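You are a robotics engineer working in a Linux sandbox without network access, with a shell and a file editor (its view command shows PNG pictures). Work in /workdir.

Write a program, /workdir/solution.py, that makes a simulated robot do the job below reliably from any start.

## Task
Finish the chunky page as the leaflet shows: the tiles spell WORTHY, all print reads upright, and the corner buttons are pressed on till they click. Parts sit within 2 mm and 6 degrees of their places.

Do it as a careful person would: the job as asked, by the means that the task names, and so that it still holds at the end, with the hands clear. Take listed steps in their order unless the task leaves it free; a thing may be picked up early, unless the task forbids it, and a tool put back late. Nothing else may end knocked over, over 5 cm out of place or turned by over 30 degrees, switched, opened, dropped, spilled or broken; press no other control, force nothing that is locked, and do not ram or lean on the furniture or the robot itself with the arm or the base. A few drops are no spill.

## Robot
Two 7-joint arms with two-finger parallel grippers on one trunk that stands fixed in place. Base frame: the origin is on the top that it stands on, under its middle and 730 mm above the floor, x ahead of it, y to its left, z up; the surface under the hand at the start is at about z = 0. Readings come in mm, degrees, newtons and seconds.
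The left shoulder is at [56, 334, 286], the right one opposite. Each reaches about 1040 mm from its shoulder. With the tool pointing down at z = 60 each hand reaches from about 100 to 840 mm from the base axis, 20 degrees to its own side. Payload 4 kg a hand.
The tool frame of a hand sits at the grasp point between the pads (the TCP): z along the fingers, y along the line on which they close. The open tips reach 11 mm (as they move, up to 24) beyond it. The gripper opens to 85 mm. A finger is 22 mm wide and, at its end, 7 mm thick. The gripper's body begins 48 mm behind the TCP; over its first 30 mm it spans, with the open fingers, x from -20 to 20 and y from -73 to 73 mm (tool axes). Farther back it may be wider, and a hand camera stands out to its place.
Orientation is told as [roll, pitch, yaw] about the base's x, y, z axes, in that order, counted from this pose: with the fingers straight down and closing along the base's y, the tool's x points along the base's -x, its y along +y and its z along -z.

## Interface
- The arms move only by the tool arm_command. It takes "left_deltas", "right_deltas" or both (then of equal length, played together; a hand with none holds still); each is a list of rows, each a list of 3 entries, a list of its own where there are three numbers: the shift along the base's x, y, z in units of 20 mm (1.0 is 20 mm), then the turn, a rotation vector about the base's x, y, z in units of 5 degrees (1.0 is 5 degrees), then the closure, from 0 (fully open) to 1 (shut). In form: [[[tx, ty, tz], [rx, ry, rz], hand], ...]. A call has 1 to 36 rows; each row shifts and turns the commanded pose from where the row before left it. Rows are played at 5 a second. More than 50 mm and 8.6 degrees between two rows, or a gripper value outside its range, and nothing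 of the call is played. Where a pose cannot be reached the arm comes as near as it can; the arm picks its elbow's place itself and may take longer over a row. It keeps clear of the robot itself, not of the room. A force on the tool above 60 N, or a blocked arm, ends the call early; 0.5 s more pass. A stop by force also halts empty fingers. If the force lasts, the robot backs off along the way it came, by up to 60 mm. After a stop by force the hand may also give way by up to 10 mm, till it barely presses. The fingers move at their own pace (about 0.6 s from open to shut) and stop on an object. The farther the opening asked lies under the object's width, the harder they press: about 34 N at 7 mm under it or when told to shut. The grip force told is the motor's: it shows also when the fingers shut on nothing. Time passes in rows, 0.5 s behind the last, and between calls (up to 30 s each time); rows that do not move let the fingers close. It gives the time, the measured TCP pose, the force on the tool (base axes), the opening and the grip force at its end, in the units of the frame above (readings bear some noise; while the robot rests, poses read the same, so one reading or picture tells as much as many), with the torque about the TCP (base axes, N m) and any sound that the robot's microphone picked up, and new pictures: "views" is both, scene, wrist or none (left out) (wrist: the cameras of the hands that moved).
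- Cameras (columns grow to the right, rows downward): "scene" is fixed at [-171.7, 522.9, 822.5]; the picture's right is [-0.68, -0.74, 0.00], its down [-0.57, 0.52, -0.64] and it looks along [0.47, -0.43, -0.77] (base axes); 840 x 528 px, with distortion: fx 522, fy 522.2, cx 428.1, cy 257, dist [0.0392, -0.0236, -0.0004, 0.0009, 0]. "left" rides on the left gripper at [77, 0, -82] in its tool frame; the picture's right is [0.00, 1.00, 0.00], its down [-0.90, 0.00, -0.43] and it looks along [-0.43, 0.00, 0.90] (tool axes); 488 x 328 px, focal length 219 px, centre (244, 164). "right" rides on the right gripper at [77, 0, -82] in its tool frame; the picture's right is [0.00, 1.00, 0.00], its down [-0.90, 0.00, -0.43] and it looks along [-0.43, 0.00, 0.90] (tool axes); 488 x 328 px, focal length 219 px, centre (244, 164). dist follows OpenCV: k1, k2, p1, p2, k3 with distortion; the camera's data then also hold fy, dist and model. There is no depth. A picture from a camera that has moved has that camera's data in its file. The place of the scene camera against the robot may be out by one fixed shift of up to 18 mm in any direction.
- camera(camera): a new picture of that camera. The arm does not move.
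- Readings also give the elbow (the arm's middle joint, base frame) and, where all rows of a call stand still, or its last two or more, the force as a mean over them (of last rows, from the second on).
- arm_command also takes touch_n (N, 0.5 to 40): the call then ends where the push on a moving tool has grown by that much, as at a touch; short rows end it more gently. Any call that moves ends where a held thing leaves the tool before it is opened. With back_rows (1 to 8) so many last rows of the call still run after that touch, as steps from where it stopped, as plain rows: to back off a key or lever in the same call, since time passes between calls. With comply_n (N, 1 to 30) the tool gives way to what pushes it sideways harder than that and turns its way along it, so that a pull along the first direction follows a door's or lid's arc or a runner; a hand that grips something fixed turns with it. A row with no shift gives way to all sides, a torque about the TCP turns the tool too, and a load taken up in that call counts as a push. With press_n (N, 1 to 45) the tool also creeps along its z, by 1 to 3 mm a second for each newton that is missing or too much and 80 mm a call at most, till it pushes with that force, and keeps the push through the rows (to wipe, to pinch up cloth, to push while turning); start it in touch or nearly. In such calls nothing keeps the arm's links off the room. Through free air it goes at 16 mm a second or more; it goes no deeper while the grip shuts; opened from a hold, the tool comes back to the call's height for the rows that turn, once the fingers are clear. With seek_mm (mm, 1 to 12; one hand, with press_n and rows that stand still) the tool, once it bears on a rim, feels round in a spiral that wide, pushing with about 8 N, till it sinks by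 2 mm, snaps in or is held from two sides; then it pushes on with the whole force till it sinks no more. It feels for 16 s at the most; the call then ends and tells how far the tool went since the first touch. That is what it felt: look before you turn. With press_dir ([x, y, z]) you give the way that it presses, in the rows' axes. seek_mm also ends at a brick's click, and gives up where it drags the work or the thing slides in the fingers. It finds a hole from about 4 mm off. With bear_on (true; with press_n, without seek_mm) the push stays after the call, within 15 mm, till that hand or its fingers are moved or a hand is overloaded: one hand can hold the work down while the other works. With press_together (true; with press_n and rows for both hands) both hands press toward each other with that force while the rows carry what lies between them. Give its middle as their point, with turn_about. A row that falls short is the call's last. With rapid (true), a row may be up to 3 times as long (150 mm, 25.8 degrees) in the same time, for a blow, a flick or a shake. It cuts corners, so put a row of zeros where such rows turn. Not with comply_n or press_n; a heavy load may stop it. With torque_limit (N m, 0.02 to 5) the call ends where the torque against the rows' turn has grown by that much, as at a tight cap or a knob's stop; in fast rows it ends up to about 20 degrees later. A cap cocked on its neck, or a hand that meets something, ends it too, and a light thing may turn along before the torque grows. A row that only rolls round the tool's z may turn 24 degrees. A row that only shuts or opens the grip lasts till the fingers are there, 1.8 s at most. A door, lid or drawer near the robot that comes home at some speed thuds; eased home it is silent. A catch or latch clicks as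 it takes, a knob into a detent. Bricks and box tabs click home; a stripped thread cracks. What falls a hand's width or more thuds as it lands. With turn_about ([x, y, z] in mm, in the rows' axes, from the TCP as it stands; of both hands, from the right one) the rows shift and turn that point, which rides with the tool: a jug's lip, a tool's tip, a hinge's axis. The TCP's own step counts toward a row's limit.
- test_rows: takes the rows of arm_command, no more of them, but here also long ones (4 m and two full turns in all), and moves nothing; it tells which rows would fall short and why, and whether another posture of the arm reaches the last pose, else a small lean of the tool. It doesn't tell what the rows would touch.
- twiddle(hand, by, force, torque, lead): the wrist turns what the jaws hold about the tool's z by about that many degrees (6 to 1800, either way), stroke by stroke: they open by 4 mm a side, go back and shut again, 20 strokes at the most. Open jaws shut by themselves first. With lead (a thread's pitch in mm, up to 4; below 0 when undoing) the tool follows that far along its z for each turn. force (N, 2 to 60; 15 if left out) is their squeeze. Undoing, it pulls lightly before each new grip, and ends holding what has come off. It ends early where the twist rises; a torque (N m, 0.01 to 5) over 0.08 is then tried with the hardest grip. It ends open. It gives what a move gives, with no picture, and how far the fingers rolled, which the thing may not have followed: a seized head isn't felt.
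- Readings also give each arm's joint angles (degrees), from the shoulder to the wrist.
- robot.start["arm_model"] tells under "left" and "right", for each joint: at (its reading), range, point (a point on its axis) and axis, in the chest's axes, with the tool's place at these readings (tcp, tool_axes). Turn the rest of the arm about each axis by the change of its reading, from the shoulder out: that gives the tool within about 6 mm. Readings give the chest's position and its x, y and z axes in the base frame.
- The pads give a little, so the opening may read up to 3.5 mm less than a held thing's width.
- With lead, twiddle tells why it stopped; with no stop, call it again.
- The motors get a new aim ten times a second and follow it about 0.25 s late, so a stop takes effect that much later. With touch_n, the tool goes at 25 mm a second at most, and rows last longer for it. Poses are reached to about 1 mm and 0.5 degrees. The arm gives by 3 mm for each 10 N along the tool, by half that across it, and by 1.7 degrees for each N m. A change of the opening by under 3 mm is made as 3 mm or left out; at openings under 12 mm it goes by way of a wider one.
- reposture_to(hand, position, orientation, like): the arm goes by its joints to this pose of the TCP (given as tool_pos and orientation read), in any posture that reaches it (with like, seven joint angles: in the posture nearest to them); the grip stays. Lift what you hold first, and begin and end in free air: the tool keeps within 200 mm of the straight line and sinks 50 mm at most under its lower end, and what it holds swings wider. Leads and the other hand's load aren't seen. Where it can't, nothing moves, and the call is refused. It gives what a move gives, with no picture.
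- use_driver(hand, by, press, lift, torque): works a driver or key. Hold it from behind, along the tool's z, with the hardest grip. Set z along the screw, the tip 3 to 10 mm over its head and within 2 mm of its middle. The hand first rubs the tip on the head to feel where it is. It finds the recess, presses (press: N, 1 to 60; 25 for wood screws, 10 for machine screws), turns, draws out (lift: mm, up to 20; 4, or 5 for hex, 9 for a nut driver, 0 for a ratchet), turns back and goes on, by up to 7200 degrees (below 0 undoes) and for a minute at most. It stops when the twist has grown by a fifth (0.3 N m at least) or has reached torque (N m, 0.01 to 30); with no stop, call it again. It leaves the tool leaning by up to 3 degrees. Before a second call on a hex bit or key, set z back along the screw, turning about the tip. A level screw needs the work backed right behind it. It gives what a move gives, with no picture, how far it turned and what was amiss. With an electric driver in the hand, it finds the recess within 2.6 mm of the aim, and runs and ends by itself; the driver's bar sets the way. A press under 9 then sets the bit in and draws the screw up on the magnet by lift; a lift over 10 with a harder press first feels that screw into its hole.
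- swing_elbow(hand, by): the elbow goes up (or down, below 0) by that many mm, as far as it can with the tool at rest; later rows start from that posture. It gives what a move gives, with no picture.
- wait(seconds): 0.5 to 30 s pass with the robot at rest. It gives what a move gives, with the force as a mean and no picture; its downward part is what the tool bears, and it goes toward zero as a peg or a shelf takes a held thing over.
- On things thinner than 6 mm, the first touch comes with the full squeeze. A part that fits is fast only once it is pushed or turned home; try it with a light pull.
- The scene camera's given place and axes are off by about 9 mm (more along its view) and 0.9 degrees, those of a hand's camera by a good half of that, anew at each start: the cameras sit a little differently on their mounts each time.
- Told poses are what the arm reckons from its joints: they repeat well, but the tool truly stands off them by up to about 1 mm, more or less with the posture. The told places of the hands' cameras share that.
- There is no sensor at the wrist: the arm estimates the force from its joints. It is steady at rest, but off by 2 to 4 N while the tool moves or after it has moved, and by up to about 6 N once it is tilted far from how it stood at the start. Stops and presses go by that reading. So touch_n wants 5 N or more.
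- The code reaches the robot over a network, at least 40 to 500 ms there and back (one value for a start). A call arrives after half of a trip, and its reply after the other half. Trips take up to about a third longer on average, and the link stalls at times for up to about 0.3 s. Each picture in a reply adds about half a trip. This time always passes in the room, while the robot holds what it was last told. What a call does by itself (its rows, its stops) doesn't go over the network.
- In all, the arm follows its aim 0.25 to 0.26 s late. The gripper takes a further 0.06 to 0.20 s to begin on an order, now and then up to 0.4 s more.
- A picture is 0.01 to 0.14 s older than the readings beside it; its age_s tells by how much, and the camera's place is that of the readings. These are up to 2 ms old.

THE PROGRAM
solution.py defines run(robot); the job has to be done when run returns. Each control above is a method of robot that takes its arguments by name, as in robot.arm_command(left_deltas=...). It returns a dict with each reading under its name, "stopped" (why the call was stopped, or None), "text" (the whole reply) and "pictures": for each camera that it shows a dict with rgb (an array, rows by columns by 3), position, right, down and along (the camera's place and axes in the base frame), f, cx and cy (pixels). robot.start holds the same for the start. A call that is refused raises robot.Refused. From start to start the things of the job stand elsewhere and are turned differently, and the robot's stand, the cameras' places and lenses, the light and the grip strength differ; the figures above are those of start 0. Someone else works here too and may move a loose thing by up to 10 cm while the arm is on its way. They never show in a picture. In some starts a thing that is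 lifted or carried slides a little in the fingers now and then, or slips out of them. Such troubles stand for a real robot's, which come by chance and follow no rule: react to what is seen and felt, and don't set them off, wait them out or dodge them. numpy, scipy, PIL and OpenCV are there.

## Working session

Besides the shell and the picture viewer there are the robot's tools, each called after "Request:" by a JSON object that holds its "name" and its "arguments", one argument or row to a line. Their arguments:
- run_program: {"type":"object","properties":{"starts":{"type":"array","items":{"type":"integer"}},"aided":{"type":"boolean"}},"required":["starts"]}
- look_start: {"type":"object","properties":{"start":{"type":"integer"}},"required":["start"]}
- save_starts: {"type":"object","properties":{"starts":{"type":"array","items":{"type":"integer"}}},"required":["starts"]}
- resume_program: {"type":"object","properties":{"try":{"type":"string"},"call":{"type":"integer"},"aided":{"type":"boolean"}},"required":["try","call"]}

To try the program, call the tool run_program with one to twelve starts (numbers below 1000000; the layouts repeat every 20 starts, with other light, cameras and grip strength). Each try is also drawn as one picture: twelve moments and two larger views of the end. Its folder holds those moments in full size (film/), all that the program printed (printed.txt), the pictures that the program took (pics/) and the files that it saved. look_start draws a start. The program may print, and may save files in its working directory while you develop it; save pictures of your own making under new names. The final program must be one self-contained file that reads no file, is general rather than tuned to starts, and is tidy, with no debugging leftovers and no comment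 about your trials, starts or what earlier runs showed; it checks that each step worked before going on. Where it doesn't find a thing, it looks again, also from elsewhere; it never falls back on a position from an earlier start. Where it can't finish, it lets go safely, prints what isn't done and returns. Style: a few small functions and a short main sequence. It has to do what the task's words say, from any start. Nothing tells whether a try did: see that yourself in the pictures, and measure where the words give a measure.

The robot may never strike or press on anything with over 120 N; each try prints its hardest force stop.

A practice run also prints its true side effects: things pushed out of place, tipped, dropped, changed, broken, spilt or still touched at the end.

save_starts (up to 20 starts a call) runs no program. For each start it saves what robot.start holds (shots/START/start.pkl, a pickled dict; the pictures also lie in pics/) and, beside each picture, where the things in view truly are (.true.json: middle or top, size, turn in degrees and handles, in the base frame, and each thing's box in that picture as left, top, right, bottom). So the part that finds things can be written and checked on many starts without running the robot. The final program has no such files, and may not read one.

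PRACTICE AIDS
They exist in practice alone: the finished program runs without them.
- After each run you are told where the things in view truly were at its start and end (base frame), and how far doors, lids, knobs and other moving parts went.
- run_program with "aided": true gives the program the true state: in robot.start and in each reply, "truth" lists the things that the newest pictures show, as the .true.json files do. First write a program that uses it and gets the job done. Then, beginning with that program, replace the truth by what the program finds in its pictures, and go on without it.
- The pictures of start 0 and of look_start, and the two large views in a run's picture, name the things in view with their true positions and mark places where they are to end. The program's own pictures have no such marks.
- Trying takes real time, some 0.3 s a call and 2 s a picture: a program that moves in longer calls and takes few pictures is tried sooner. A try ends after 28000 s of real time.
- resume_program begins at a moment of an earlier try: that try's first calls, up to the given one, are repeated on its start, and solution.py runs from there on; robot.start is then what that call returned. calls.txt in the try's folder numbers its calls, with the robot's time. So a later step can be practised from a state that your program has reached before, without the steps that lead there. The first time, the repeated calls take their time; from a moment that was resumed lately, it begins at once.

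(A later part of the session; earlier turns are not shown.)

```bash
cd /workdir && ls && wc -l src/*.py && cat src/a_base.py src/e_arm.py
```

```text
dev
pics
runs
shots
solution.py
src
start0
  109 src/a_base.py
   83 src/b_view.py
  155 src/c_page.py
  353 src/d_parts.py
  297 src/e_arm.py
  112 src/f_setup.py
  163 src/g_grasp.py
  148 src/h_hands.py
  265 src/i_job.py
   18 src/z_run.py
 1703 total
"""Finish the chunky page: six letter tiles, the plaque, three butterflies and four buttons.

Both hand cameras are calibrated on the page's pockets. Each part is then found by fitting its
shape to hand-camera pictures, picked up, lined up with its place by sight, put in and checked.
Lengths are in mm, angles in degrees, and a pose is a 4x4 matrix.
"""
import contextlib
import functools
import itertools
import re
from collections import namedtuple

import cv2
import numpy as np
from scipy.spatial import ConvexHull
from scipy.spatial.transform import Rotation

BOARD_TOP = 8.0
PAGE_TOP = 14.0
PAGE_HALF = np.array([74.0, 105.0])
POCKET_DEPTH = 4.0


# ---------------------------------------------------------------- geometry

def turn(x=0.0, y=0.0, z=0.0):
    """The pose that only turns, by this rotation vector."""
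    pose = np.eye(4)
    pose[:3, :3] = cv2.Rodrigues(np.radians([x, y, z]))[0]
    return pose


def shift(x=0.0, y=0.0, z=0.0):
    pose = np.eye(4)
    pose[:3, 3] = x, y, z
    return pose


def placed(pose, position):
    """The same orientation at another position."""
    return shift(*(position - pose[:3, 3])) @ pose


def above(pose, height):
    return shift(z=height) @ pose


def nudged(pose, change):
    """The pose shifted and turned in its own axes."""
    return pose @ shift(*change[:3]) @ turn(*change[3:6])


def difference(pose, other):
    """Shift and rotation vector, in the base's axes, that lead from pose to other."""
    spin = Rotation.from_matrix(other[:3, :3] @ pose[:3, :3].T).as_rotvec(degrees=True)
    return np.r_[other[:3, 3] - pose[:3, 3], spin]


def carry(pose, points):
    return np.asarray(points) @ pose[:3, :3].T + pose[:3, 3]


def inverse(pose):
    return np.linalg.inv(pose)


def length(vectors):
    return np.linalg.norm(vectors, axis=-1)


def unit(vectors):
    return vectors / np.maximum(length(vectors)[..., None], 1e-9)


def wrap(angle):
    return (angle + 180) % 360 - 180


def heading(vector):
    return np.degrees(np.arctan2(vector[1], vector[0]))


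def tilt(pose):
    return np.degrees(np.arccos(np.clip(pose[2, 2], -1, 1)))


def at_height(points, z):
    points = np.asarray(points, float)
    return np.concatenate([points, np.full(points.shape[:-1] + (1,), z)], axis=-1)


def grid(xs, ys):
    return np.stack(np.meshgrid(xs, ys), axis=-1)


def solve(misfit, prior, size, scale, rounds=3):
    """Robust Gauss-Newton from zero; misfit(x) may hold outliers beyond scale, prior(x) not."""
    x = np.zeros(size)
    both = lambda y: np.r_[misfit(y) / scale, prior(y)]
    start, count = both(x), len(misfit(x))
    slopes = np.stack([both(step) - start for step in np.eye(size) * 0.01], axis=1) / 0.01
    for _ in range(2 * rounds):
        error = start + slopes @ x
        weight = np.ones(len(error))
        weight[:count] = 1 / np.sqrt(1 + error[:count] ** 2)
        x = np.linalg.lstsq(slopes * weight[:, None], -start * weight, rcond=None)[0]
    return x


# ---------------------------------------------------------------- the arms

UPPER_ARM, FOREARM, HAND = 421.0, 314.5, 309.5
NEAREST, FARTHEST = 254.0, 725.0  # of the wrist from the shoulder
OPEN = 85.0
CAMERA = np.array([77.0, 0.0, -82.0])
DOWN = turn(y=180)
TRAVEL_HEIGHT = 80.0
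SIDE_WALL, BACK_WALL, LEAFLET_FOOT = 620.0, 345.0, 195.0  # from the middle of the page
ELBOW_RADIUS = 78.0


class Blocked(Exception):
    """A move was stopped, refused or fell short."""


def tip_reach(opening):
    """How far the fingertips stand beyond the TCP."""
    return np.sqrt(57.15 ** 2 - (opening / 2 - 5.2) ** 2) - 33.0


def hand_points(opening):
    """Points on the fingers, and on the rest of the hand, its camera and the wrist."""
    tip, half = tip_reach(opening), opening / 2
    fingers = [(x, side * (half + y), tip - back) for x in np.linspace(-11, 11, 7) for side in (-1, 1)
               for back in (0, 4, 8, 13, 19, 26, 35) for y in (0, 7 + back ** 2 / 70)]
    rest = [(x, y, -55) for x in (-20, 20) for y in (-73, 0, 73)]
    rest += [(x, y, z) for x in (62, 100) for y in (-16, 16) for z in (-74, -112)]
    rest += [(x, y, z) for x in (-46, 85) for y in (-46, 46) for z in (-170, -340)]
    return np.array(fingers), np.array(rest, float)


def lifted(pose):
    """The pose, raised if need be till the hand and what it holds pass over all parts."""
    return above(pose, max(52 - carry(pose, np.vstack(hand_points(20)))[:, 2].min(), 0))


class Arm:
    """One arm. It is kept elbow up, and its poses are told by position, lean and the wrist's twist."""

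    def __init__(self, robot, name):
        self.robot, self.name = robot, name
        self.side = 1 if name == "right" else -1
        self.model = {key: np.array(value) for key, value in robot.start["arm_model"][name].items()}
        self.shoulder = robot.start["chest position"] + at_height(self.model["point"][0, :2], 0)
        self.mount = np.eye(4)
        self.asked, self.balance = OPEN, 1.0
        self.page = self.reference = None
        self.clicks = 0
        self.read(robot.start)
        self.way_in = [self.pose]

    def read(self, reply):
        self.reply = reply
        self.pose = shift(*reply[f"{self.name}_tool_pos"])
        self.pose[:3, :3] = Rotation.from_euler("xyz", reply[f"{self.name}_orientation"], degrees=True).as_matrix()
        self.pose = self.pose @ DOWN
        self.joints = np.array(reply[f"{self.name}_joint angles"])
        self.elbow = np.array(reply[f"{self.name}_elbow"])
        self.opening = reply[f"{self.name}_gripper_width"]
        self.squeeze = reply[f"{self.name}_finger_force"]
        self.force = np.array(reply[f"{self.name}_contact_force"])
        self.clicks += bool(re.search("heard:.*(snap|click)", reply.get("text", "")))

    def call(self, control, **arguments):
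        try:
            self.read(control(**arguments))
        except self.robot.Refused as refusal:
            raise Blocked(str(refusal)) from refusal

    def wrist(self, pose):
        return pose[:3, 3] - HAND * pose[:3, 2] - self.shoulder

    def coordinates(self, pose):
        """x, y, z, the lean as a level rotation vector, and the twist."""
        axis = np.cross([0, 0, 1], -pose[:3, 2])
        lean = unit(axis) * tilt(pose @ DOWN)
        yaw = heading((turn(*-lean) @ pose @ DOWN)[:, 0])
        return np.r_[pose[:3, 3], lean[:2], wrap(180 + self.side * (yaw - heading(self.wrist(pose))))]

    def pose_at(self, coordinates):
        leaning = shift(*coordinates[:3]) @ turn(*coordinates[3:5])
        wrist = self.wrist(leaning @ DOWN)
        too_near = np.sqrt(max((NEAREST - 4) ** 2 - wrist[2] ** 2, 0)) - length(wrist[:2])
        yaw = heading(wrist) + self.side * (coordinates[5] - 180)
        return shift(*unit(wrist[:2]) * max(too_near, 0)) @ leaning @ turn(z=yaw) @ DOWN

    def posture(self, pose):
        """Joint angles for a pose, with the elbow straight above the line from shoulder to wrist."""
        wrist = self.wrist(pose)
        reach, angle = length(wrist), lambda cosine: np.degrees(np.arccos(np.clip(cosine, -1, 1)))
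        elbow = angle((reach ** 2 - UPPER_ARM ** 2 - FOREARM ** 2) / (2 * UPPER_ARM * FOREARM))
        upper = angle(wrist[2] / reach) - angle((UPPER_ARM ** 2 + reach ** 2 - FOREARM ** 2) / (2 * UPPER_ARM * reach))
        rest = turn(y=-upper - elbow) @ turn(z=-heading(wrist)) @ pose
        roll = (heading(rest[:, 2]) + 90) % 180 - 90
        rest = turn(z=-roll) @ rest
        bend = heading(rest[[2, 0], 2])
        twist = wrap(180 - self.side * heading((turn(y=-bend) @ rest)[:, 0]))
        return np.array([self.side * heading(wrist), upper, 0, elbow, -self.side * roll, bend, twist])

    def reaches(self, pose):
        joints = self.posture(pose)
        return (NEAREST < length(self.wrist(pose)) < FARTHEST and joints[1] < 100 and abs(joints[5]) < 110
                and abs(self.coordinates(pose)[5]) < 158)

    def links(self, joints):
        """At these joint angles: the elbow's place in the chest's axes, and how each joint moves the tool."""
        pose, axes, points = np.eye(4), [], []
        for axis, point, angle in zip(self.model["axis"], self.model["point"], joints - self.model["at"]):
            axes.append(pose[:3, :3] @ axis)
            points.append(carry(pose, point))
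            pose = pose @ shift(*point) @ turn(*axis * angle) @ shift(*-point)
        return points[3], np.hstack([np.radians(np.cross(axes, carry(pose, self.model["tcp"]) - points)), axes]).T

    def elbow_path(self, poses):
        """Where the elbow will be at each of these poses, as the arm moves its joints as little as it can."""
        joints, offset = self.joints, self.elbow - self.links(self.joints)[0]
        speeds = lambda angles, step: np.linalg.pinv(self.links(angles)[1]) @ step
        for step in map(difference, [self.pose] + poses, poses):
            for _ in range(2):
                joints = joints + speeds(joints + speeds(joints, step / 4), step / 2)
            yield offset + self.links(joints)[0]

    def raised_elbow(self, pose):
        """Where the elbow is in the elbow-up posture of a pose."""
        swing, upper = self.posture(pose)[:2]
        return self.shoulder + carry(turn(z=self.side * swing) @ turn(y=upper), UPPER_ARM * UP)

    def elbow_room(self, elbow):
        """How far an elbow at this place is from the side wall."""
        return np.inf if self.page is None else SIDE_WALL - ELBOW_RADIUS - carry(inverse(self.page), elbow)[0]

    def wall_room(self, points):
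        """How far these points keep from the leaflet and from the walls, less a margin."""
        if self.page is None:
            return np.inf
        x, y, _ = carry(inverse(self.page), points).T
        leaflet = np.maximum(LEAFLET_FOOT + 0.42 * points[:, 2] - y, np.abs(x) - 255)
        return min(leaflet.min(), SIDE_WALL - 15 - x.max(), BACK_WALL - 10 - y.max())

    def nears_wall(self, poses, opening):
        """Whether the hand would come too near a wall or the leaflet in one of these poses."""
        points = np.vstack(hand_points(opening))
        now, *later = (self.wall_room(carry(pose, points)) for pose in [self.pose] + poses)
        return min(later) < min(now - 1, 0)

    def cramped(self, pose):
        """Whether this pose lies close by the other arm's base."""
        return length(pose[:2, 3] - self.shoulder[:2] * [1, -1]) < 150

    def has_room(self, pose, opening=OPEN):
        """Whether the hand reaches this pose, above the parts, before the leaflet and clear of the walls."""
        fingers, rest = (carry(pose, points) for points in hand_points(opening))
        return (self.reaches(pose) and rest[:, 2].min() > 27 and self.wall_room(rest) > 15
                and self.wall_room(fingers) > 3 and self.elbow_room(self.raised_elbow(pose)) > 30 + tilt(pose @ DOWN))

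    def way(self, start, end, stride, sweep=8.0):
        """Poses from start to end, at most stride mm and sweep degrees apart."""
        first, last = self.coordinates(start), self.coordinates(end)
        count = int(length(last[:3] - first[:3]) / stride) + 1
        while True:
            poses = [self.pose_at(first + (last - first) * k / count) for k in range(1, count)] + [end]
            steps = np.array(list(map(difference, [start] + poses, poses)))
            excess = max(length(steps[:, :3]).max() / stride, length(steps[:, 3:]).max() / sweep)
            if excess <= 1 or count > 200:
                return poses
            count = int(count * min(excess, 2)) + 1

    def through(self, stops, stride, sweep=8.0):
        return [pose for a, b in zip([self.pose, *stops], stops) for pose in self.way(a, b, stride, sweep)]

    def rows(self, poses, opening):
        steps = map(difference, [self.pose] + poses, poses)
        return [[list(s[:3] / 20), list(s[3:] / 5), float(np.clip(1 - opening / OPEN, 0, 1))] for s in steps]

    def safe_rows(self, poses, margin):
        """How many of these poses the hand can go through before the elbow comes this near the wall."""
        if self.page is None:
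            return len(poses)
        now = self.elbow_room(self.elbow)
        rooms = np.array([self.elbow_room(elbow) for elbow in self.elbow_path(poses)])
        return int(np.sum(np.cumprod(rooms > np.minimum(margin + 0.15 * np.abs(now - rooms), now - 2))))

    def raise_elbow(self, pose):
        """Bring the elbow up and away from the wall, so that the hand can go on to this pose."""
        if self.elbow_room(self.raised_elbow(pose)) > 20 and all(
                lifted(other)[2, 3] < other[2, 3] + 6 for other in (self.pose, pose)):
            self.reposture(pose)
        elif self.elbow_room(self.elbow) < self.elbow_room(self.raised_elbow(self.pose)) - 10:
            self.call(self.robot.swing_elbow, hand=self.name, by=150)
        if not self.safe_rows([pose], 15):
            raise Blocked("the elbow would meet the wall")

    def play(self, poses, **options):
        """Go through the poses; tells whether the call ran to its end."""
        while poses:
            count = self.safe_rows(poses[:36], 30)
            if not count:
                self.raise_elbow(poses[0])
            rows, poses = self.rows(poses[:count or 1], self.asked), poses[count or 1:]
            self.call(self.robot.arm_command, **{f"{self.name}_deltas": rows}, **options)
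            if self.reply["stopped"]:
                return False
        return True

    def move(self, *stops, stride=40.0):
        """Go through free air by way of these poses."""
        poses = self.through(stops, stride)
        if self.nears_wall(poses, self.asked):
            raise Blocked("the hand would meet a wall")
        done = self.play(poses)
        miss = difference(self.pose, stops[-1])
        if not done or length(miss[:3]) > 8 or length(miss[3:]) > 4:
            raise Blocked(self.reply["stopped"] or "the pose is out of reach")

    def feel(self, goal, stride=3.0, force=6.0):
        """Go toward the goal until the hand touches something; tells whether it got there untouched."""
        return self.play(self.way(self.pose, goal, stride), touch_n=force)

    def press(self, force, **options):
        """Push along the fingers with this force, then ease off again."""
        self.play([self.pose] * 10, press_n=force, **options)
        if length(self.force) > 12:
            self.play([self.pose] * 6, press_n=4)

    def grip(self, opening):
        self.asked = opening
        self.play([self.pose] * 2)

    def reposture(self, pose):
        angles = Rotation.from_matrix((pose @ DOWN)[:3, :3]).as_euler("xyz", degrees=True)
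        self.call(self.robot.reposture_to, hand=self.name, position=list(pose[:3, 3]), orientation=list(angles),
                  like=list(self.posture(pose)))
        if self.reply["stopped"]:
            raise Blocked(self.reply["stopped"])

    def gate(self, pose):
        """The nearest upright pose at travelling height where the hand can turn freely."""
        here = self.coordinates(pose)
        spots = (grid(np.arange(-500, 501, 10), np.arange(-800, 801, 10)) + here[:2]).reshape(-1, 2)
        own, other = length(spots - self.shoulder[:2]), length(spots - self.shoulder[:2] * [1, -1])
        spots = spots[(spots[:, 0] > 210) & (spots[:, 0] < 460) & (own > 280) & (own < 650) & (other > 230)]
        if self.page is not None:
            x, y, _ = carry(inverse(self.page), at_height(spots, 0)).T
            spots = spots[(x < SIDE_WALL - 150) & (y < LEAFLET_FOOT - 75)]
        spot = spots[np.argmin(length(spots - here[:2]))]
        return self.pose_at(np.r_[spot, np.clip(here[2], TRAVEL_HEIGHT, 230), 0, 0, here[5]])

    def route(self, goal):
        """Stops up to where the wrist is turned, and the stops from there to the goal."""
        first, last = self.gate(self.pose), self.gate(goal)
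        rise = [lifted(self.pose), first]
        turned = self.pose_at(np.r_[self.coordinates(first)[:5], self.coordinates(last)[5]])
        return rise, [turned, last, lifted(goal), goal]

    def travel(self, goal):
        leave, arrive = self.route(goal)
        if abs(self.coordinates(goal)[5] - self.coordinates(self.pose)[5]) > 45 or abs(self.joints[2]) > 30:
            self.move(*distinct(self.pose, leave))
            self.reposture(arrive[0])
            self.move(*distinct(self.pose, arrive))
        elif length(difference(self.pose, goal)[:2]) < 15:
            self.move(goal)
        else:
            self.move(*distinct(self.pose, leave + arrive[1:]))
        self.way_in = arrive[1:]

    def back_out(self):
        """Leave the work the way that the hand came."""
        came_here = length(difference(self.pose, self.way_in[-1])[:3]) < 80
        stops = self.way_in[::-1] if came_here else [lifted(self.pose)]
        self.move(*distinct(self.pose, stops), stride=20)

    def may_go(self, *goals, opening=OPEN):
        """Whether the walls and the robot itself leave room to go to these poses, one after the other."""
        leave, arrive = self.route(goals[0])
        stops = distinct(self.pose, leave + arrive + list(goals[1:]))
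        if self.nears_wall(self.through(stops, 40), opening):
            return False
        poses = self.through(stops, 150, 60)
        try:
            return "short" not in self.robot.test_rows(**{f"{self.name}_deltas": self.rows(poses, opening)})["text"]
        except self.robot.Refused:
            return False

    def look(self):
        self.play([self.pose], views="none")
        picture = self.robot.camera(camera=self.name)["pictures"][self.name]
        return View(picture, self)


def distinct(start, stops):
    """The stops without those that only repeat the one before."""
    kept = [b for a, b in zip([start] + stops, stops[:-1]) if np.abs(difference(a, b)).max() > 2]
    return kept + stops[-1:]
```

```bash
cd /workdir && cat src/f_setup.py src/g_grasp.py
```

```text
# ---------------------------------------------------------------- getting ready

def upright(x, y, z, yaw):
    return shift(x, y, z) @ turn(z=yaw) @ DOWN


def aimed(orientation, target, distance):
    """The tool pose that has the target in the middle of the hand camera's picture."""
    focus = CAMERA + distance * np.array([-0.43, 0, 0.9])
    return placed(orientation, target - orientation[:3, :3] @ focus)


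def park(arm):
    """Out of the other arm's way, with the camera turned to the middle."""
    middle = 0 if arm.page is None else arm.page[1, 3]
    y = middle - 450 if arm.side > 0 else max(middle + 450, 520)
    goal = arm.pose_at([330, y, 230, 0, 0, -90])
    if length(difference(arm.pose, goal)[:3]) > 20:
        arm.travel(goal)


def find_page(robot, arm):
    """Roughly where the page lies: from the first pictures, or else from places above the table."""
    found = [search_page(View(picture)) for picture in robot.start["pictures"].values()]
    for y in (-50, 100, -200):
        if max(match for match, _ in found) > 0.6:
            break
        arm.travel(upright(380, y, 280, 180))
        found.append(search_page(arm.look()))
    match, page = max(found, key=lambda item: item[0])
    if match < 0.45:
        raise Blocked("the page wasn't found")
    return page


def page_views(arm):
    """Close views of the page from three sides."""
    middle, views = arm.page[:3, 3], []
    for twist, lean, distance in ((100, 0, 150), (-110, 0, 150), (0, 25, 205)):
        straight = arm.pose_at(np.r_[middle + 230 * UP, 0, 0, twist]) @ turn(y=lean)
        options = (aimed(turn(*np.cross(outward * UP, unit(middle - arm.shoulder))) @ straight, middle, distance)
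                   for outward in (0, 15, 30))
        goal = next(filter(arm.reaches, options), None)
        if goal is not None:
            arm.travel(goal)
            views.append(arm.look())
    return views


def calibrate(arm, views, pages, others=()):
    """Set the arm's camera mount and page by these views, and correct them and the others."""
    mount, page, agreeing = fit_mount(views, pages)
    if agreeing < 0.6:
        raise Blocked(f"the {arm.name} camera doesn't show the page's pockets clearly")
    arm.mount, arm.page = mount, page
    for view in (*views, *others):
        view.camera = view.told @ mount


def board_shade(view, page):
    board = carry(page, at_height(grid(np.r_[-130:-90:4, 90:130:4], np.arange(-100, 101, 4)), BOARD_TOP - PAGE_TOP))
    return np.median(sample(view.rgb, view.project(board[view.sees(board)])), axis=0)


def study_table(arm):
    """Calibrate the arm's camera on the page, keep the page's print and look round. Returns the views taken."""
    close = page_views(arm)
    calibrate(arm, close, [search_page(view)[1] for view in close])
    wide = survey(arm)
    with_page = close + [view for view in wide if view.sees(carry(arm.page, POCKET_EDGES[0])).mean() > 0.7]
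    calibrate(arm, with_page, [arm.page] * len(with_page), wide)
    arm.reference = page_print(close[-1], fit_pockets(close[-1], arm.page)[0])
    arm.balance = BOARD_RGB / np.mean([board_shade(view, arm.page) for view in close], axis=0)
    return close + wide


def survey(arm, elsewhere=False):
    """Views over the arm's side of the table, from the usual places or from others."""
    side, views = arm.side, []
    places = [(50, 230, 180), (0, 130, -90 * side), (0, 350, -90 * side), (-20, 370, 90 * side)]
    if elsewhere:
        places = [(-40, 60, 30 * side), (20, 330, 0), (110, 400, 180), (60, 60, 180), (-60, 150, 180)]
    for ahead, aside, yaw in places:
        options = [upright(arm.page[0, 3] + ahead + more, arm.page[1, 3] - side * aside, 200 if elsewhere else 220,
                           yaw + turned) for more in (0, 50) for turned in (0, 25, -25)]
        goal = next((pose for pose in options if arm.has_room(pose) and arm.may_go(pose)), None)
        if goal is not None:
            arm.travel(goal)
            views.append(arm.look())
    return views


def look_at(arm, point, earlier=(), facing=UP):
    """A close view of a point that faces this way, from a side that the earlier views don't have."""
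    twist_now, options = arm.coordinates(arm.pose)[5], []
    leans = [(0, 0)] + [(lean, way) for lean in (15, 30) for way in np.radians(range(0, 360, 45))]
    for twist, (lean, way), distance in itertools.product(range(-150, 151, 30), leans, (165, 220)):
        straight = arm.pose_at(np.r_[point + 300 * UP, 0, 0, twist])
        pose = aimed(turn(lean * np.cos(way), lean * np.sin(way)) @ straight, point, distance)
        eye = unit(carry(pose, CAMERA) - point)
        alike = sum(max(eye @ unit(view.camera[:3, 3] - point) - 0.6, 0) for view in earlier)
        cost = lean + distance / 3 + abs(twist - twist_now) / 20 + 400 * alike + 300 * max(0.8 - eye @ facing, 0)
        options.append((cost, pose))
    ranked = (pose for _, pose in sorted(options, key=lambda option: option[0]))
    roomy = (pose for pose in ranked if arm.has_room(pose) and carry(pose, hand_points(OPEN)[0])[:, 2].min() > 48)
    goal = next((pose for pose in itertools.islice(roomy, 40) if arm.may_go(pose)), None)
    if goal is None:
        raise Blocked("no place to look from")
    arm.travel(goal)
    return arm.look()


# ---------------------------------------------------------------- planning a grasp

Found = namedtuple("Found", "shape pose views")
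Plan = namedtuple("Plan", "cost arm tool width opening target")


def alike(plan, other):
    change = difference(plan.tool, other.tool)
    return plan.arm is other.arm and length(change[:3]) < 3 and length(change[3:]) < 20


def closing_turns(shape, for_page):
    """Turns of the hand against a part. On the page, the fingers have to pass between its neighbours."""
    if shape is BUTTON:
        return range(0, 360, 15)
    if for_page:
        return (90, 270) if shape is PLAQUE else (0, 180)
    return np.arange(0, 360, 7.5 if shape.winged else 90)


def fingertips(shape, yaw, pitch):
    """The pose of the point between the fingertips, in the part's axes."""
    tips = turn(z=yaw) @ turn(y=pitch) @ DOWN
    if not shape.winged:
        return above(tips, shape.height / 2)
    across = shape.shell @ tips[:3, 1]
    x, y, _ = shape.shell[[across.argmin(), across.argmax()]].mean(axis=0)
    return shift(x if yaw % 180 else 0, y, shape.shell[:, 2].max() - 1.5) @ tips @ shift(z=5 if pitch else 3.5)


def contact(shape, tips):
    """The fingertips centred on the part, its width between them, and how doubtful that hold is."""
    points = carry(inverse(tips), shape.shell)
    across = points[:, 1]
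    points = points[(np.abs(points[:, 0]) < 10.5) & (points[:, 2] < -1.5)]
    if len(points) < 20:
        return tips, 0, np.inf
    low, high = points[:, 1].min(), points[:, 1].max()
    first, second = points[points[:, 1] < low + 0.4], points[points[:, 1] > high - 0.4]
    apart = np.maximum(np.maximum(first.min(axis=0) - second.max(axis=0), second.min(axis=0) - first.max(axis=0)), 0)
    skew = np.degrees(np.hypot(apart[0], apart[2]) / (high - low))
    depth = -max(first[:, 2].min(), second[:, 2].min())
    missed = 0 if shape.winged else np.ptp(across) - (high - low)
    doubt = 2 * skew + 10 * max(4.5 - depth, 0) + 30 * max(3 - depth, 0) + 30 * missed + length(tips[:2, 3])
    return tips @ shift(y=(low + high) / 2), high - low, doubt if skew < 20 else np.inf


def ground(found, page, points):
    """Heights of what lies under these points near a part: the table, the board or the page."""
    level = carry(found.pose, found.shape.hull)[:, 2].min()
    heights = np.full(len(points), 0.0 if level < 4 else BOARD_TOP)
    probes = np.stack([at_height(points[:, :2], z) for z in (1, BOARD_TOP)]) + 1.5 * CROSS[:, None, None]
    for view in found.views if level < 4 else ():
        board = sample(view.maps("board"), view.project(probes))[..., [0, 3]].min(axis=(1, 3))
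        heights[np.any(board > 0.6, axis=0)] = BOARD_TOP
    at_stud = length(carry(inverse(page), points)[:, None, :2] - STUDS).min(axis=1) < 5
    heights = np.where(on_page(page, points, 12), PAGE_TOP + np.where(at_stud, 5, 1), heights)
    return np.maximum(heights, level + 3) if isinstance(found.shape, Overturned) else heights


def clearance(points, others):
    """About how far these points keep from the other parts."""
    planes = [carry(inverse(pose), points) @ shape.planes[:, :3].T + shape.planes[:, 3] for shape, pose in others]
    return min([distances.max(axis=1).min() for distances in planes], default=np.inf)


def raised(found, page, tips, rest):
    """The fingertips, raised till they clear the ground at the pick and, in the rest, at the set-down."""
    width = np.ptp(found.shape.shell @ tips[:3, 1])
    fingers = hand_points(width)[0] - tip_reach(width) * UP
    fingers = np.vstack([fingers, fingers + np.sign(fingers) * [0, 4, 0]])
    lack = 1.2 + carry(rest, found.shape.hull)[:, 2].min() - carry(rest @ tips, fingers)[:, 2].min()
    tips = shift(*rest[2, :3] * max(lack, 0)) @ tips
    points = carry(found.pose @ tips, fingers)
    lack = np.max(1.2 + ground(found, page, points) - points[:, 2])
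    return shift(*found.pose[2, :3] * max(lack, 0)) @ tips


def hold(found, others, tips):
    """The hold with the fingertips here: its cost, the tool's pose, the width and the opening to approach with."""
    tips, width, doubt = contact(found.shape, tips)
    if doubt > 60:
        return None
    tool = found.pose @ tips @ shift(z=-tip_reach(width))
    for play in (12, 9, 7, 5):
        room = clearance(carry(tool, hand_points(width + play)[0]), others)
        if room > 2.5:
            break
    return doubt + 12 - play + 25 * max(2.5 - room, 0), tool, width, width + play


def holds(found, page, others, for_page, rest=np.eye(4)):
    """Ways to take a part. rest is the orientation to set it down in."""
    shape, pose = found.shape, found.pose
    for yaw, pitch in itertools.product(closing_turns(shape, for_page), [0] if for_page else range(-180, 180, 15)):
        centred = fingertips(shape, yaw, pitch)
        leans = [tilt(other @ centred @ DOWN) for other in (pose, rest)]
        if max(leans) > 64 or abs((pose @ centred)[2, 1]) > 0.5:
            continue
        for aside in (0,) if for_page or shape.winged else (0, 4, -4, 7.5, -7.5):
            tips = raised(found, page, shift(*turn(z=yaw)[:3, 0] * aside) @ centred, rest)
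            way = None if for_page and tips[2, 3] > centred[2, 3] + 1 else hold(found, others, tips)
            if way:
                yield (way[0] + 0.4 * leans[0] + 0.2 * leans[1], *way[1:])


def plans_for_page(arms, found, others, place):
    """Plans that take a part which lies flat straight to its place."""
    if tilt(found.pose) > 3 or isinstance(found.shape, Overturned):
        return
    shape = found.shape
    for cost, tool, width, opening in holds(found, arms[0].page, others, True):
        for arm, spin in itertools.product(arms, range(0, 360, shape.symmetry or 360)):
            spins = [spin]
            if shape is BUTTON:
                spins = [angle - heading((inverse(found.pose) @ tool)[:, 1]) for angle in (0, 180, 20, 160, 200, 340)]
            for rank, angle in enumerate(spins):
                target = place @ turn(z=angle)
                seat = arm.page @ target @ inverse(found.pose) @ tool
                if arm.has_room(tool, opening) and all(arm.has_room(above(seat, z), width) for z in (0, 30)):
                    twists = np.array([arm.coordinates(pose)[5] for pose in (arm.pose, tool, seat)])
                    effort = np.abs(np.diff(twists)).sum() / 60 + 3 * (rank > 1) + 25 * (arm is not arms[0])
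                    yield Plan(cost + effort + 20 * arm.cramped(tool), arm, tool, width, opening, target)


def next_rests(found):
    """Orientations to set a part down in: upright, or on its side if it lies overturned."""
    if tilt(found.pose) < 110 and not isinstance(found.shape, Overturned):
        return [np.eye(4)]
    return [turn(x=90), turn(x=-90), turn(y=90), turn(y=-90)]


def plans_for_board(arms, found, others, place, spots):
    """Plans that set a part down on the open board, from where it can be taken better."""
    shape = found.shape
    for rest in next_rests(found):
        for cost, tool, width, opening in holds(found, arms[0].page, others, False, rest):
            for arm in [arm for arm in arms if arm.has_room(tool, opening)]:
                options = itertools.product(spots, (0, 30, -30, 60, -60, 90, -90, 120, -120, 150, -150, 180))
                for rank, (spot, yaw) in enumerate(options):
                    target = placed(turn(z=yaw) @ arm.page @ place @ rest, spot)
                    target = above(target, BOARD_TOP - carry(target, shape.hull)[:, 2].min())
                    down = target @ inverse(found.pose) @ tool
                    if arm.has_room(down, opening) and arm.has_room(lifted(down), opening):
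                        effort = rank + 10 * (arm is not arms[0]) + 20 * arm.cramped(tool)
                        yield Plan(cost + effort, arm, tool, width, opening, target)
                        break


def free_spots(page, views, near):
    """Places beside the page where the views show only bare board all round, the best first."""
    disc = grid(*[np.arange(-56, 57, 4)] * 2).reshape(-1, 2)
    disc = at_height(disc[length(disc) < 57], 0)
    spots = carry(page, at_height(grid(np.r_[-300:-149:25, 150:301:25], np.arange(-70, 101, 25)), -6)).reshape(-1, 3)
    rated = []
    for spot in spots:
        view = next((view for view in views[::-1] if length(view.camera[:3, 3] - spot) < 450
                     and view.sees(spot + disc).all()), None)
        covered = np.mean(sample(view.maps("board"), view.project(spot + disc))[:, 0] < 0.3) if view else 0.1
        rated.append((4000 * covered + length(spot - page[:3, 3]) + 0.2 * length(spot - near), spot))
    return [spot for _, spot in sorted(rated, key=lambda item: item[0])[:4]]
```

```bash
cd /workdir && cat src/h_hands.py src/i_job.py src/z_run.py
```

```text
# ---------------------------------------------------------------- handling a part

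APPROACH = 32.0


def is_holding(arm):
    return arm.squeeze > 3 and arm.opening > arm.asked - 1


def close_on(arm, shape, width):
    """Close the fingers on a part: firmly, or on a butterfly just enough to carry it."""
    arm.grip(width - (2.2 if shape.winged else 7))
    for _ in range(2 if shape.winged else 0):
        if arm.squeeze < 4.5:
            arm.grip(arm.asked - 3.1)
    if not is_holding(arm) or abs(arm.opening - width) > (7 if shape.winged else 3):
        raise Blocked("the fingers didn't close on the part")


def let_go(arm, play=6.0):
    """Open a little and draw the fingers back."""
    arm.grip(min(arm.opening + play, OPEN))
    arm.move(arm.pose @ shift(z=-16), stride=15)
    arm.move(lifted(arm.pose))


def pick(plan, found):
    """Take a part, after a last look from just above it. Returns its pose in the tool's axes."""
    arm, shape = plan.arm, found.shape
    arm.asked = plan.opening
    arm.travel(plan.tool @ shift(z=-APPROACH))
    view = arm.look()
    seen = search_near(shape, view, found.pose, np.eye(4), [2, 2, 0.01, 0.01, 0.01, 3])
    pose = found.pose
    if shape.match(view, seen) > least_score(shape) - 0.2:
        pose = fit_resting(shape, [view] + [other for other in found.views if other.arm is arm], seen)
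    elif tilt(found.pose) < 3 and tilt(plan.tool @ DOWN) < 20:
        raise Blocked("the part is no longer where it was seen")
    held = inverse(plan.tool) @ found.pose
    tool = pose @ inverse(held) if shape.symmetry else shift(*(pose - found.pose)[:3, 3]) @ plan.tool
    arm.move(tool @ shift(z=-16), stride=20)
    arm.feel(tool, force=7)
    if length(difference(arm.pose, tool)[:3]) > 2.5:
        raise Blocked("the fingers met something on the way down")
    held = inverse(arm.pose) @ tool @ held
    close_on(arm, shape, plan.width)
    back = arm.pose @ shift(z=-APPROACH)
    arm.move(above(arm.pose, 10), above(back, max(arm.pose[2, 3] + 28 - back[2, 3], 0)), stride=12)
    return shift(y=(inverse(plan.tool) @ found.pose - held)[1, 3]) @ held


def set_down(arm, held, target):
    tool = target @ inverse(held)
    arm.travel(above(tool, 25))
    arm.feel(above(tool, -4))
    if arm.pose[2, 3] > tool[2, 3] + 7:
        raise Blocked("something lies where the part was to be set down")
    arm.move(above(arm.pose, 0.5))
    let_go(arm, 8)


def see_in_hand(arm, shape, held):
    """The page's pose, and the held part's pose in the tool's axes: about held, unless it has slid or swung."""
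    view = arm.look()
    page = track_page(view, arm.page, arm.reference)
    if page is None or not is_holding(arm):
        raise Blocked("the page or the part in the hand can't be seen")
    change = lambda pose: difference(held @ shift(*shape.anchor), inverse(view.tool) @ pose @ shift(*shape.anchor))
    fits = []
    for along, down, swing, handicap in ((0.7, 0.5, 0.5, 0), (0.3, 4, 0.5, 0.08), (1.5, 4, 6, 0.25)):
        spread = [along, 0.7, down, 0.3, swing, 1.5]
        start = search_near(shape, view, view.tool @ held, view.tool, spread)
        pose = fit_edges(shape, [view], start, lambda pose: change(pose) / spread)
        fits.append((shape.match(view, pose) - handicap, inverse(view.tool) @ pose))
    return page, max(fits, key=lambda fit: fit[0])[1]


def insert(arm, shape, held, target):
    """Line the held part up with its place by sight and lower it in; on the rim, feel round for the way in."""
    clicks = arm.clicks
    for reach in (2, 3, 4):
        arm.travel(above(arm.page @ target @ inverse(held), 22))
        page, held = see_in_hand(arm, shape, held)
        arm.page = levelled(page)
        seat = page @ target @ inverse(held)
        if tilt(seat @ DOWN) > 10:
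            raise Blocked("the part has swung too far in the fingers")
        arm.move(above(seat, 10), stride=10)
        arm.feel(above(seat, -5), stride=2)
        gap = lambda: arm.pose[2, 3] - seat[2, 3]
        first_gap = gap()
        if first_gap > 7:
            raise Blocked("something is in the way of the part")
        if first_gap > (1.8 if shape is BUTTON else 1):
            arm.press(10, seek_mm=reach)
        if arm.clicks > clicks or gap() < max(2.8, first_gap - 2.5):
            return
        arm.move(above(arm.pose, 12), stride=10)
    raise Blocked("the part doesn't go into its place")


def press_on(arm, place):
    """Press the button on this stud with the shut fingers; tells whether one is there and now fast."""
    top, clicks = carry(arm.page @ place, [0, 0, BUTTON.height + tip_reach(0)]), arm.clicks
    arm.grip(0.0)
    arm.travel(arm.pose_at(np.r_[top + 16 * UP, 0, 0, np.clip(arm.coordinates(arm.pose)[5], -150, 150)]))
    bare = arm.feel(above(arm.pose, -21), stride=2) or arm.pose[2, 3] < top[2] - 2.5
    if not bare and 3 < arm.pose[2, 3] - top[2] < 6:
        arm.press(10, seek_mm=3)
    level = not bare and arm.pose[2, 3] < top[2] + 3
    for force in (30, 45, 45):
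        if level and arm.clicks == clicks:
            arm.press(force)
    arm.move(above(arm.pose, 35), stride=20)
    if arm.clicks > clicks:
        return True
    arm.asked = OPEN
    return level and shows_in_place(look_at(arm, carry(arm.page, place[:3, 3])), BUTTON, place)


def put_in(arm, shape, held, target):
    """Put the held part into its place, a button till it clicks, and let go; tells whether it is there."""
    clicks = arm.clicks
    insert(arm, shape, held, target)
    if shape is BUTTON and arm.clicks == clicks:
        arm.press(22)
    let_go(arm, 5)
    if shape is BUTTON:
        return arm.clicks > clicks or press_on(arm, target)
    return shows_in_place(arm.look(), shape, target)


def is_at(shape, pose, goal, reach):
    """Whether a part in this pose lies level at the goal, the right way round and within reach of it."""
    miss = difference(goal, pose)
    turned = abs(wrap(miss[5] * 360 / shape.symmetry)) * shape.symmetry / 360 if shape.symmetry else 0
    return length(miss[:2]) < reach and abs(miss[2]) < 2 and tilt(pose) < 4 and turned < 3 * reach


def shows_in_place(view, shape, place):
    page = track_page(view, view.arm.page, view.arm.reference)
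    if page is None:
        return False
    goal = page @ place
    pose = search_near(shape, view, goal, goal, [1.5, 1.5, 0.01, 0.01, 0.01, 3])
    return is_at(shape, pose, goal, 2) and shape.match(view, pose) > least_score(shape)


# ---------------------------------------------------------------- the job

TIME_LIMIT = 4000.0
Step = namedtuple("Step", "name shape place")
STEPS = [Step(name, shape, shift(x, y, -POCKET_DEPTH) @ turn(z=angle))
         for (name, shape), (x, y, angle, *_) in zip(SHAPES.items(), POCKETS)]
STEPS += [Step(f"button {k + 1}", BUTTON, shift(x, y)) for k, (x, y) in enumerate(STUDS)]
Fit = namedtuple("Fit", "score shape pose")


def least_score(shape):
    """The score under which a close view isn't taken to show this part."""
    return 1.35 if shape is BUTTON else 1.2 if shape.solid else 1.8 if isinstance(shape, Overturned) else 1.7


def margin(fit):
    return fit.score - least_score(fit.shape)


def apart(first, second):
    """The level distance between the origins of two poses."""
    return length((first - second)[:2, 3])


def overlap(view, other, fit):
    """Whether the middle of the other fit lies on this one in the picture."""
    middle = carry(fit.pose, fit.shape.anchor)
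    sight = unit(carry(other.pose, other.shape.anchor) - view.camera[:3, 3])
    return length(np.cross(sight, middle - view.camera[:3, 3])) < fit.shape.radius + 2


def unbeaten(view, fits, seated):
    """The fits that neither a better one nor a seated part of the same paint accounts for."""
    def explains(other, fit):
        same = other.shape.paint == fit.shape.paint and any(other is part for part in seated)
        return (same or other.score > fit.score and margin(other) > 0) and overlap(view, other, fit)

    return [fit for fit in fits if not any(explains(other, fit) for other in fits + seated)]


class Job:
    """What is known of the table, and the steps that are done."""

    def __init__(self, robot):
        self.robot = robot
        self.arms = [Arm(robot, "right"), Arm(robot, "left")]
        self.surveys, self.close_views, self.done = [], [], []
        self.failed_places, self.failed_plans = [], []

    @property
    def arm(self):
        """The arm at work; the other one is parked."""
        return self.arms[0]

    @property
    def views(self):
        return self.surveys + self.close_views

    def missing(self):
        return [step for step in STEPS if step not in self.done]

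    def use(self, arm):
        if arm is not self.arm:
            park(self.arm)
            arm.page = self.arm.page
            self.arms.reverse()

    def prepare(self):
        """Find the page, calibrate both hand cameras on it and look over the table."""
        for arm in self.arms:
            arm.reposture(arm.pose_at([370, arm.pose[1, 3], 260, 0, 0, 90]))
        page, views = find_page(self.robot, self.arm), []
        for arm in self.arms:
            arm.page = page
        park(self.arms[1])
        for arm in list(self.arms):
            self.use(arm)
            views += study_table(arm)
        self.surveys = views

    def seated(self):
        return [(step.shape, self.arm.page @ step.place) for step in self.done]

    def is_seated(self, shape, point):
        """Whether something of this shape, seen at this point, is likely a part that is already done."""
        return any(kind.paint == shape.paint and length((point - pose[:3, 3])[:2]) < 0.6 * kind.radius + 6
                   for kind, pose in self.seated())

    def parts_near(self, view, point, wanted):
        """The loose parts that a view shows near a point; each patch goes to the shape that fits it best."""
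        page = self.arm.page
        where = lambda other: length((other - point)[:2]) < 130 and in_work_area(page, other)
        search = lambda shapes, seeds: [Fit(score, shape, pose) for shape in shapes
                                        for pose, score in candidates(shape, [view], page, where, seeds)]
        seated = [Fit(shape.match(view, pose), shape, pose) for shape, pose in self.seated()]
        fits = search({form for step in self.missing() for form in step.shape.forms}, blobs)
        clear = any(margin(fit) > 0.2 and fit.shape in wanted for fit in unbeaten(view, fits, seated))
        if on_page(page, point, 50) and not clear:
            fits += search(wanted, new_on_page)
        return unbeaten(view, fits, seated)

    def inspect(self, shape, point):
        """Look closely for a part near a point. Returns it and its neighbours, or None."""
        side = 1 if point[1] < self.arm.page[1, 3] else -1
        if abs(point[1] - self.arm.page[1, 3]) > 110 or point[0] < 150:
            self.use(next(arm for arm in self.arms if arm.side == side))
        self.arm.asked = OPEN
        view = look_at(self.arm, at_height(point[:2], 15))
        fits = self.parts_near(view, point, shape.forms)
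        likely = [fit for fit in fits if fit.shape in shape.forms and margin(fit) > -0.6
                  and sum(apart(fit.pose, pose) < 8 for pose in self.failed_places) < 4]
        if not likely:
            return None
        best = max(likely, key=lambda fit: margin(fit) - length(fit.pose[:2, 3] - point[:2]) / 300)
        middle = carry(best.pose, best.shape.anchor)
        found = self.measure(best.shape, middle, view if length((middle - point)[:2]) < 35 else None)
        if found is None or self.is_seated(found.shape, found.pose[:3, 3]):
            return None
        return found, self.seated() + [(fit.shape, fit.pose) for fit in fits
                                       if margin(fit) > 0 and apart(fit.pose, found.pose) > shape.radius]

    def measure(self, shape, middle, view):
        """A part's exact pose, from as many close views as it takes; None if they don't show the part."""
        arm, views, useful = self.arm, [], []
        search = lambda seen: search_pose(shape, seen, seen[0].project(middle), arm.page)[0]
        view = view or look_at(arm, middle)
        while True:
            views.append(view)
            if shape.solid or shape.match(view, search([view])) > least_score(shape):
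                useful.append(view)
            pose = search(useful or views)
            scores = [shape.match(view, pose) for view in useful] or [0]
            clear = tilt(pose) < 1 and min(scores) > max(least_score(shape), 1.6)
            if len(views) == 3 or clear and len(useful) >= min(len(levels_at(arm.page, middle)), 2):
                break
            view = look_at(arm, carry(pose, shape.anchor), views, pose[:3, 2] if useful and not shape.solid else UP)
        self.close_views = (self.close_views + views)[-6:]
        return Found(shape, fit_resting(shape, useful, pose), useful) if max(scores) > least_score(shape) else None

    def leads(self, shape, last_seen):
        """Points to look for a part at: where it was last, what the views so far show, and what new ones do."""
        if last_seen is not None:
            yield last_seen
        for elsewhere in (None, True, False):
            if elsewhere is not None:
                yield self.arm.page[:3, 3]
                views = [] if elsewhere else self.surveys[-10:]
                for arm in list(self.arms):
                    self.use(arm)
                    views += survey(arm, elsewhere)
                self.surveys, self.close_views = views, []
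            where = lambda point: in_work_area(self.arm.page, point) and not on_page(self.arm.page, point, 8)
            for form in shape.forms:
                for pose, score in candidates(form, self.views, self.arm.page, where)[:5]:
                    if score > (1.0 if form is shape else 1.5):
                        yield carry(pose, form.anchor)

    def find(self, shape, last_seen):
        for point in self.leads(shape, last_seen):
            if self.arm.reply["clock"] > TIME_LIMIT:
                raise TimeoutError("the time is up")
            with contextlib.suppress(Blocked):
                sighting = self.inspect(shape, point)
                if sighting:
                    return sighting
        return None, None

    def choose(self, step, found, others):
        """The best plan that the robot has room for and that hasn't failed, and whether it leads to the page."""
        cost = lambda plan: plan.cost + 35 * sum(alike(plan, other) for other in self.failed_plans)
        no_room = []
        for for_page in (True, False):
            plans = (plans_for_page(self.arms, found, others, step.place) if for_page else
                     plans_for_board(self.arms, found, others, step.place, self.spots(found.pose)))
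            for plan in sorted(plans, key=cost):
                if for_page and cost(plan) > 60 or any(alike(plan, other) for other in no_room):
                    continue
                self.use(plan.arm)
                if plan.arm.may_go(plan.tool @ shift(z=-APPROACH), plan.tool, opening=plan.opening):
                    return plan, for_page
                no_room.append(plan)
        raise Blocked("no way to take the part")

    def spots(self, near):
        return free_spots(self.arm.page, self.views, near[:3, 3])

    def advance(self, step, found, others):
        """Move a part to its place, or else to where it can be taken better; tells whether it is in place."""
        goal = self.arm.page @ step.place
        self.failed_places.append(found.pose)
        if step.shape is BUTTON and apart(found.pose, goal) < 5 and tilt(found.pose) < 20:
            self.use(max(self.arms, key=lambda arm: min(length(goal[:2, 3] - arm.shoulder[:2]), 280)))
            return press_on(self.arm, step.place)
        if is_at(step.shape, found.pose, goal, 4) and any(
                shows_in_place(view, step.shape, step.place) for view in found.views):
            return True
        plan, for_page = self.choose(step, found, others)
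        self.failed_plans.append(plan)
        held = pick(plan, found)
        self.failed_places, self.failed_plans = [], []
        for view in self.views:
            view.ignore(carry(found.pose, found.shape.anchor), found.shape.radius + 4)
        if for_page:
            return put_in(plan.arm, step.shape, held, plan.target)
        set_down(plan.arm, held, plan.target)
        return False

    def recover(self):
        """After a mishap: set down on the board what is still held, and lift the hand clear."""
        arm = self.arm
        with contextlib.suppress(Blocked):
            if not is_holding(arm):
                arm.grip(min(arm.opening + 6, OPEN))
            arm.back_out()
        for spot in self.spots(arm.pose) if is_holding(arm) else ():
            with contextlib.suppress(Blocked):
                twist = np.clip(arm.coordinates(arm.pose)[5], -140, 140)
                arm.travel(arm.pose_at(np.r_[spot[:2], 70, 0, 0, twist]))
                arm.feel(above(arm.pose, -42))
                return let_go(arm)

    def finish(self, step):
        """Find one part and bring it to its place, again and again if need be."""
        last_seen, self.failed_places = None, []
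        for attempt in range(10):
            try:
                if attempt in (4, 8):
                    self.look_at_page()
                found, others = self.find(step.shape, last_seen)
                if found is None:
                    return
                last_seen = carry(found.pose, found.shape.anchor)
                if self.advance(step, found, others):
                    return self.done.append(step)
            except Blocked:
                self.recover()
            if carry(self.arm.pose, 24 * UP)[2] < 75:
                last_seen = carry(self.arm.pose, 40 * UP)

    def look_at_page(self):
        """A view of the whole page, which also tells if that has been moved."""
        arm = self.arm
        arm.asked = OPEN
        view = look_at(arm, arm.page[:3, 3])
        page = track_page(view, arm.page, arm.reference)
        page = track_page(view, search_page(view)[1], arm.reference) if page is None else page
        if page is not None:
            arm.page = levelled(page)
        return view

    def check(self):
        """Look the page over; an unfastened part that no view shows in its place counts as not done."""
        views, doubtful = [], [step for step in self.done if step.shape is not BUTTON]
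        while doubtful and len(views) < 4:
            point = carry(self.arm.page, doubtful[0].place[:3, 3])
            views.append(look_at(self.arm, point, views[1:]) if views else self.look_at_page())
            doubtful = [step for step in doubtful if not shows_in_place(views[-1], step.shape, step.place)]
        self.done = [step for step in self.done if step not in doubtful]

    def withdraw(self):
        for arm in self.arms:
            with contextlib.suppress(Blocked):
                park(arm)


def run(robot):
    job = Job(robot)
    for _ in range(3):
        try:
            if not job.surveys:
                job.prepare()
            for step in job.missing():
                job.finish(step)
            job.check()
        except Blocked as trouble:
            print("Held up:", trouble)
        except TimeoutError:
            break
        if not job.missing():
            break
    job.withdraw()
    missing = ", ".join(step.name for step in job.missing())
    print(f"Not done: {missing}" if missing else "The page is finished.")
```

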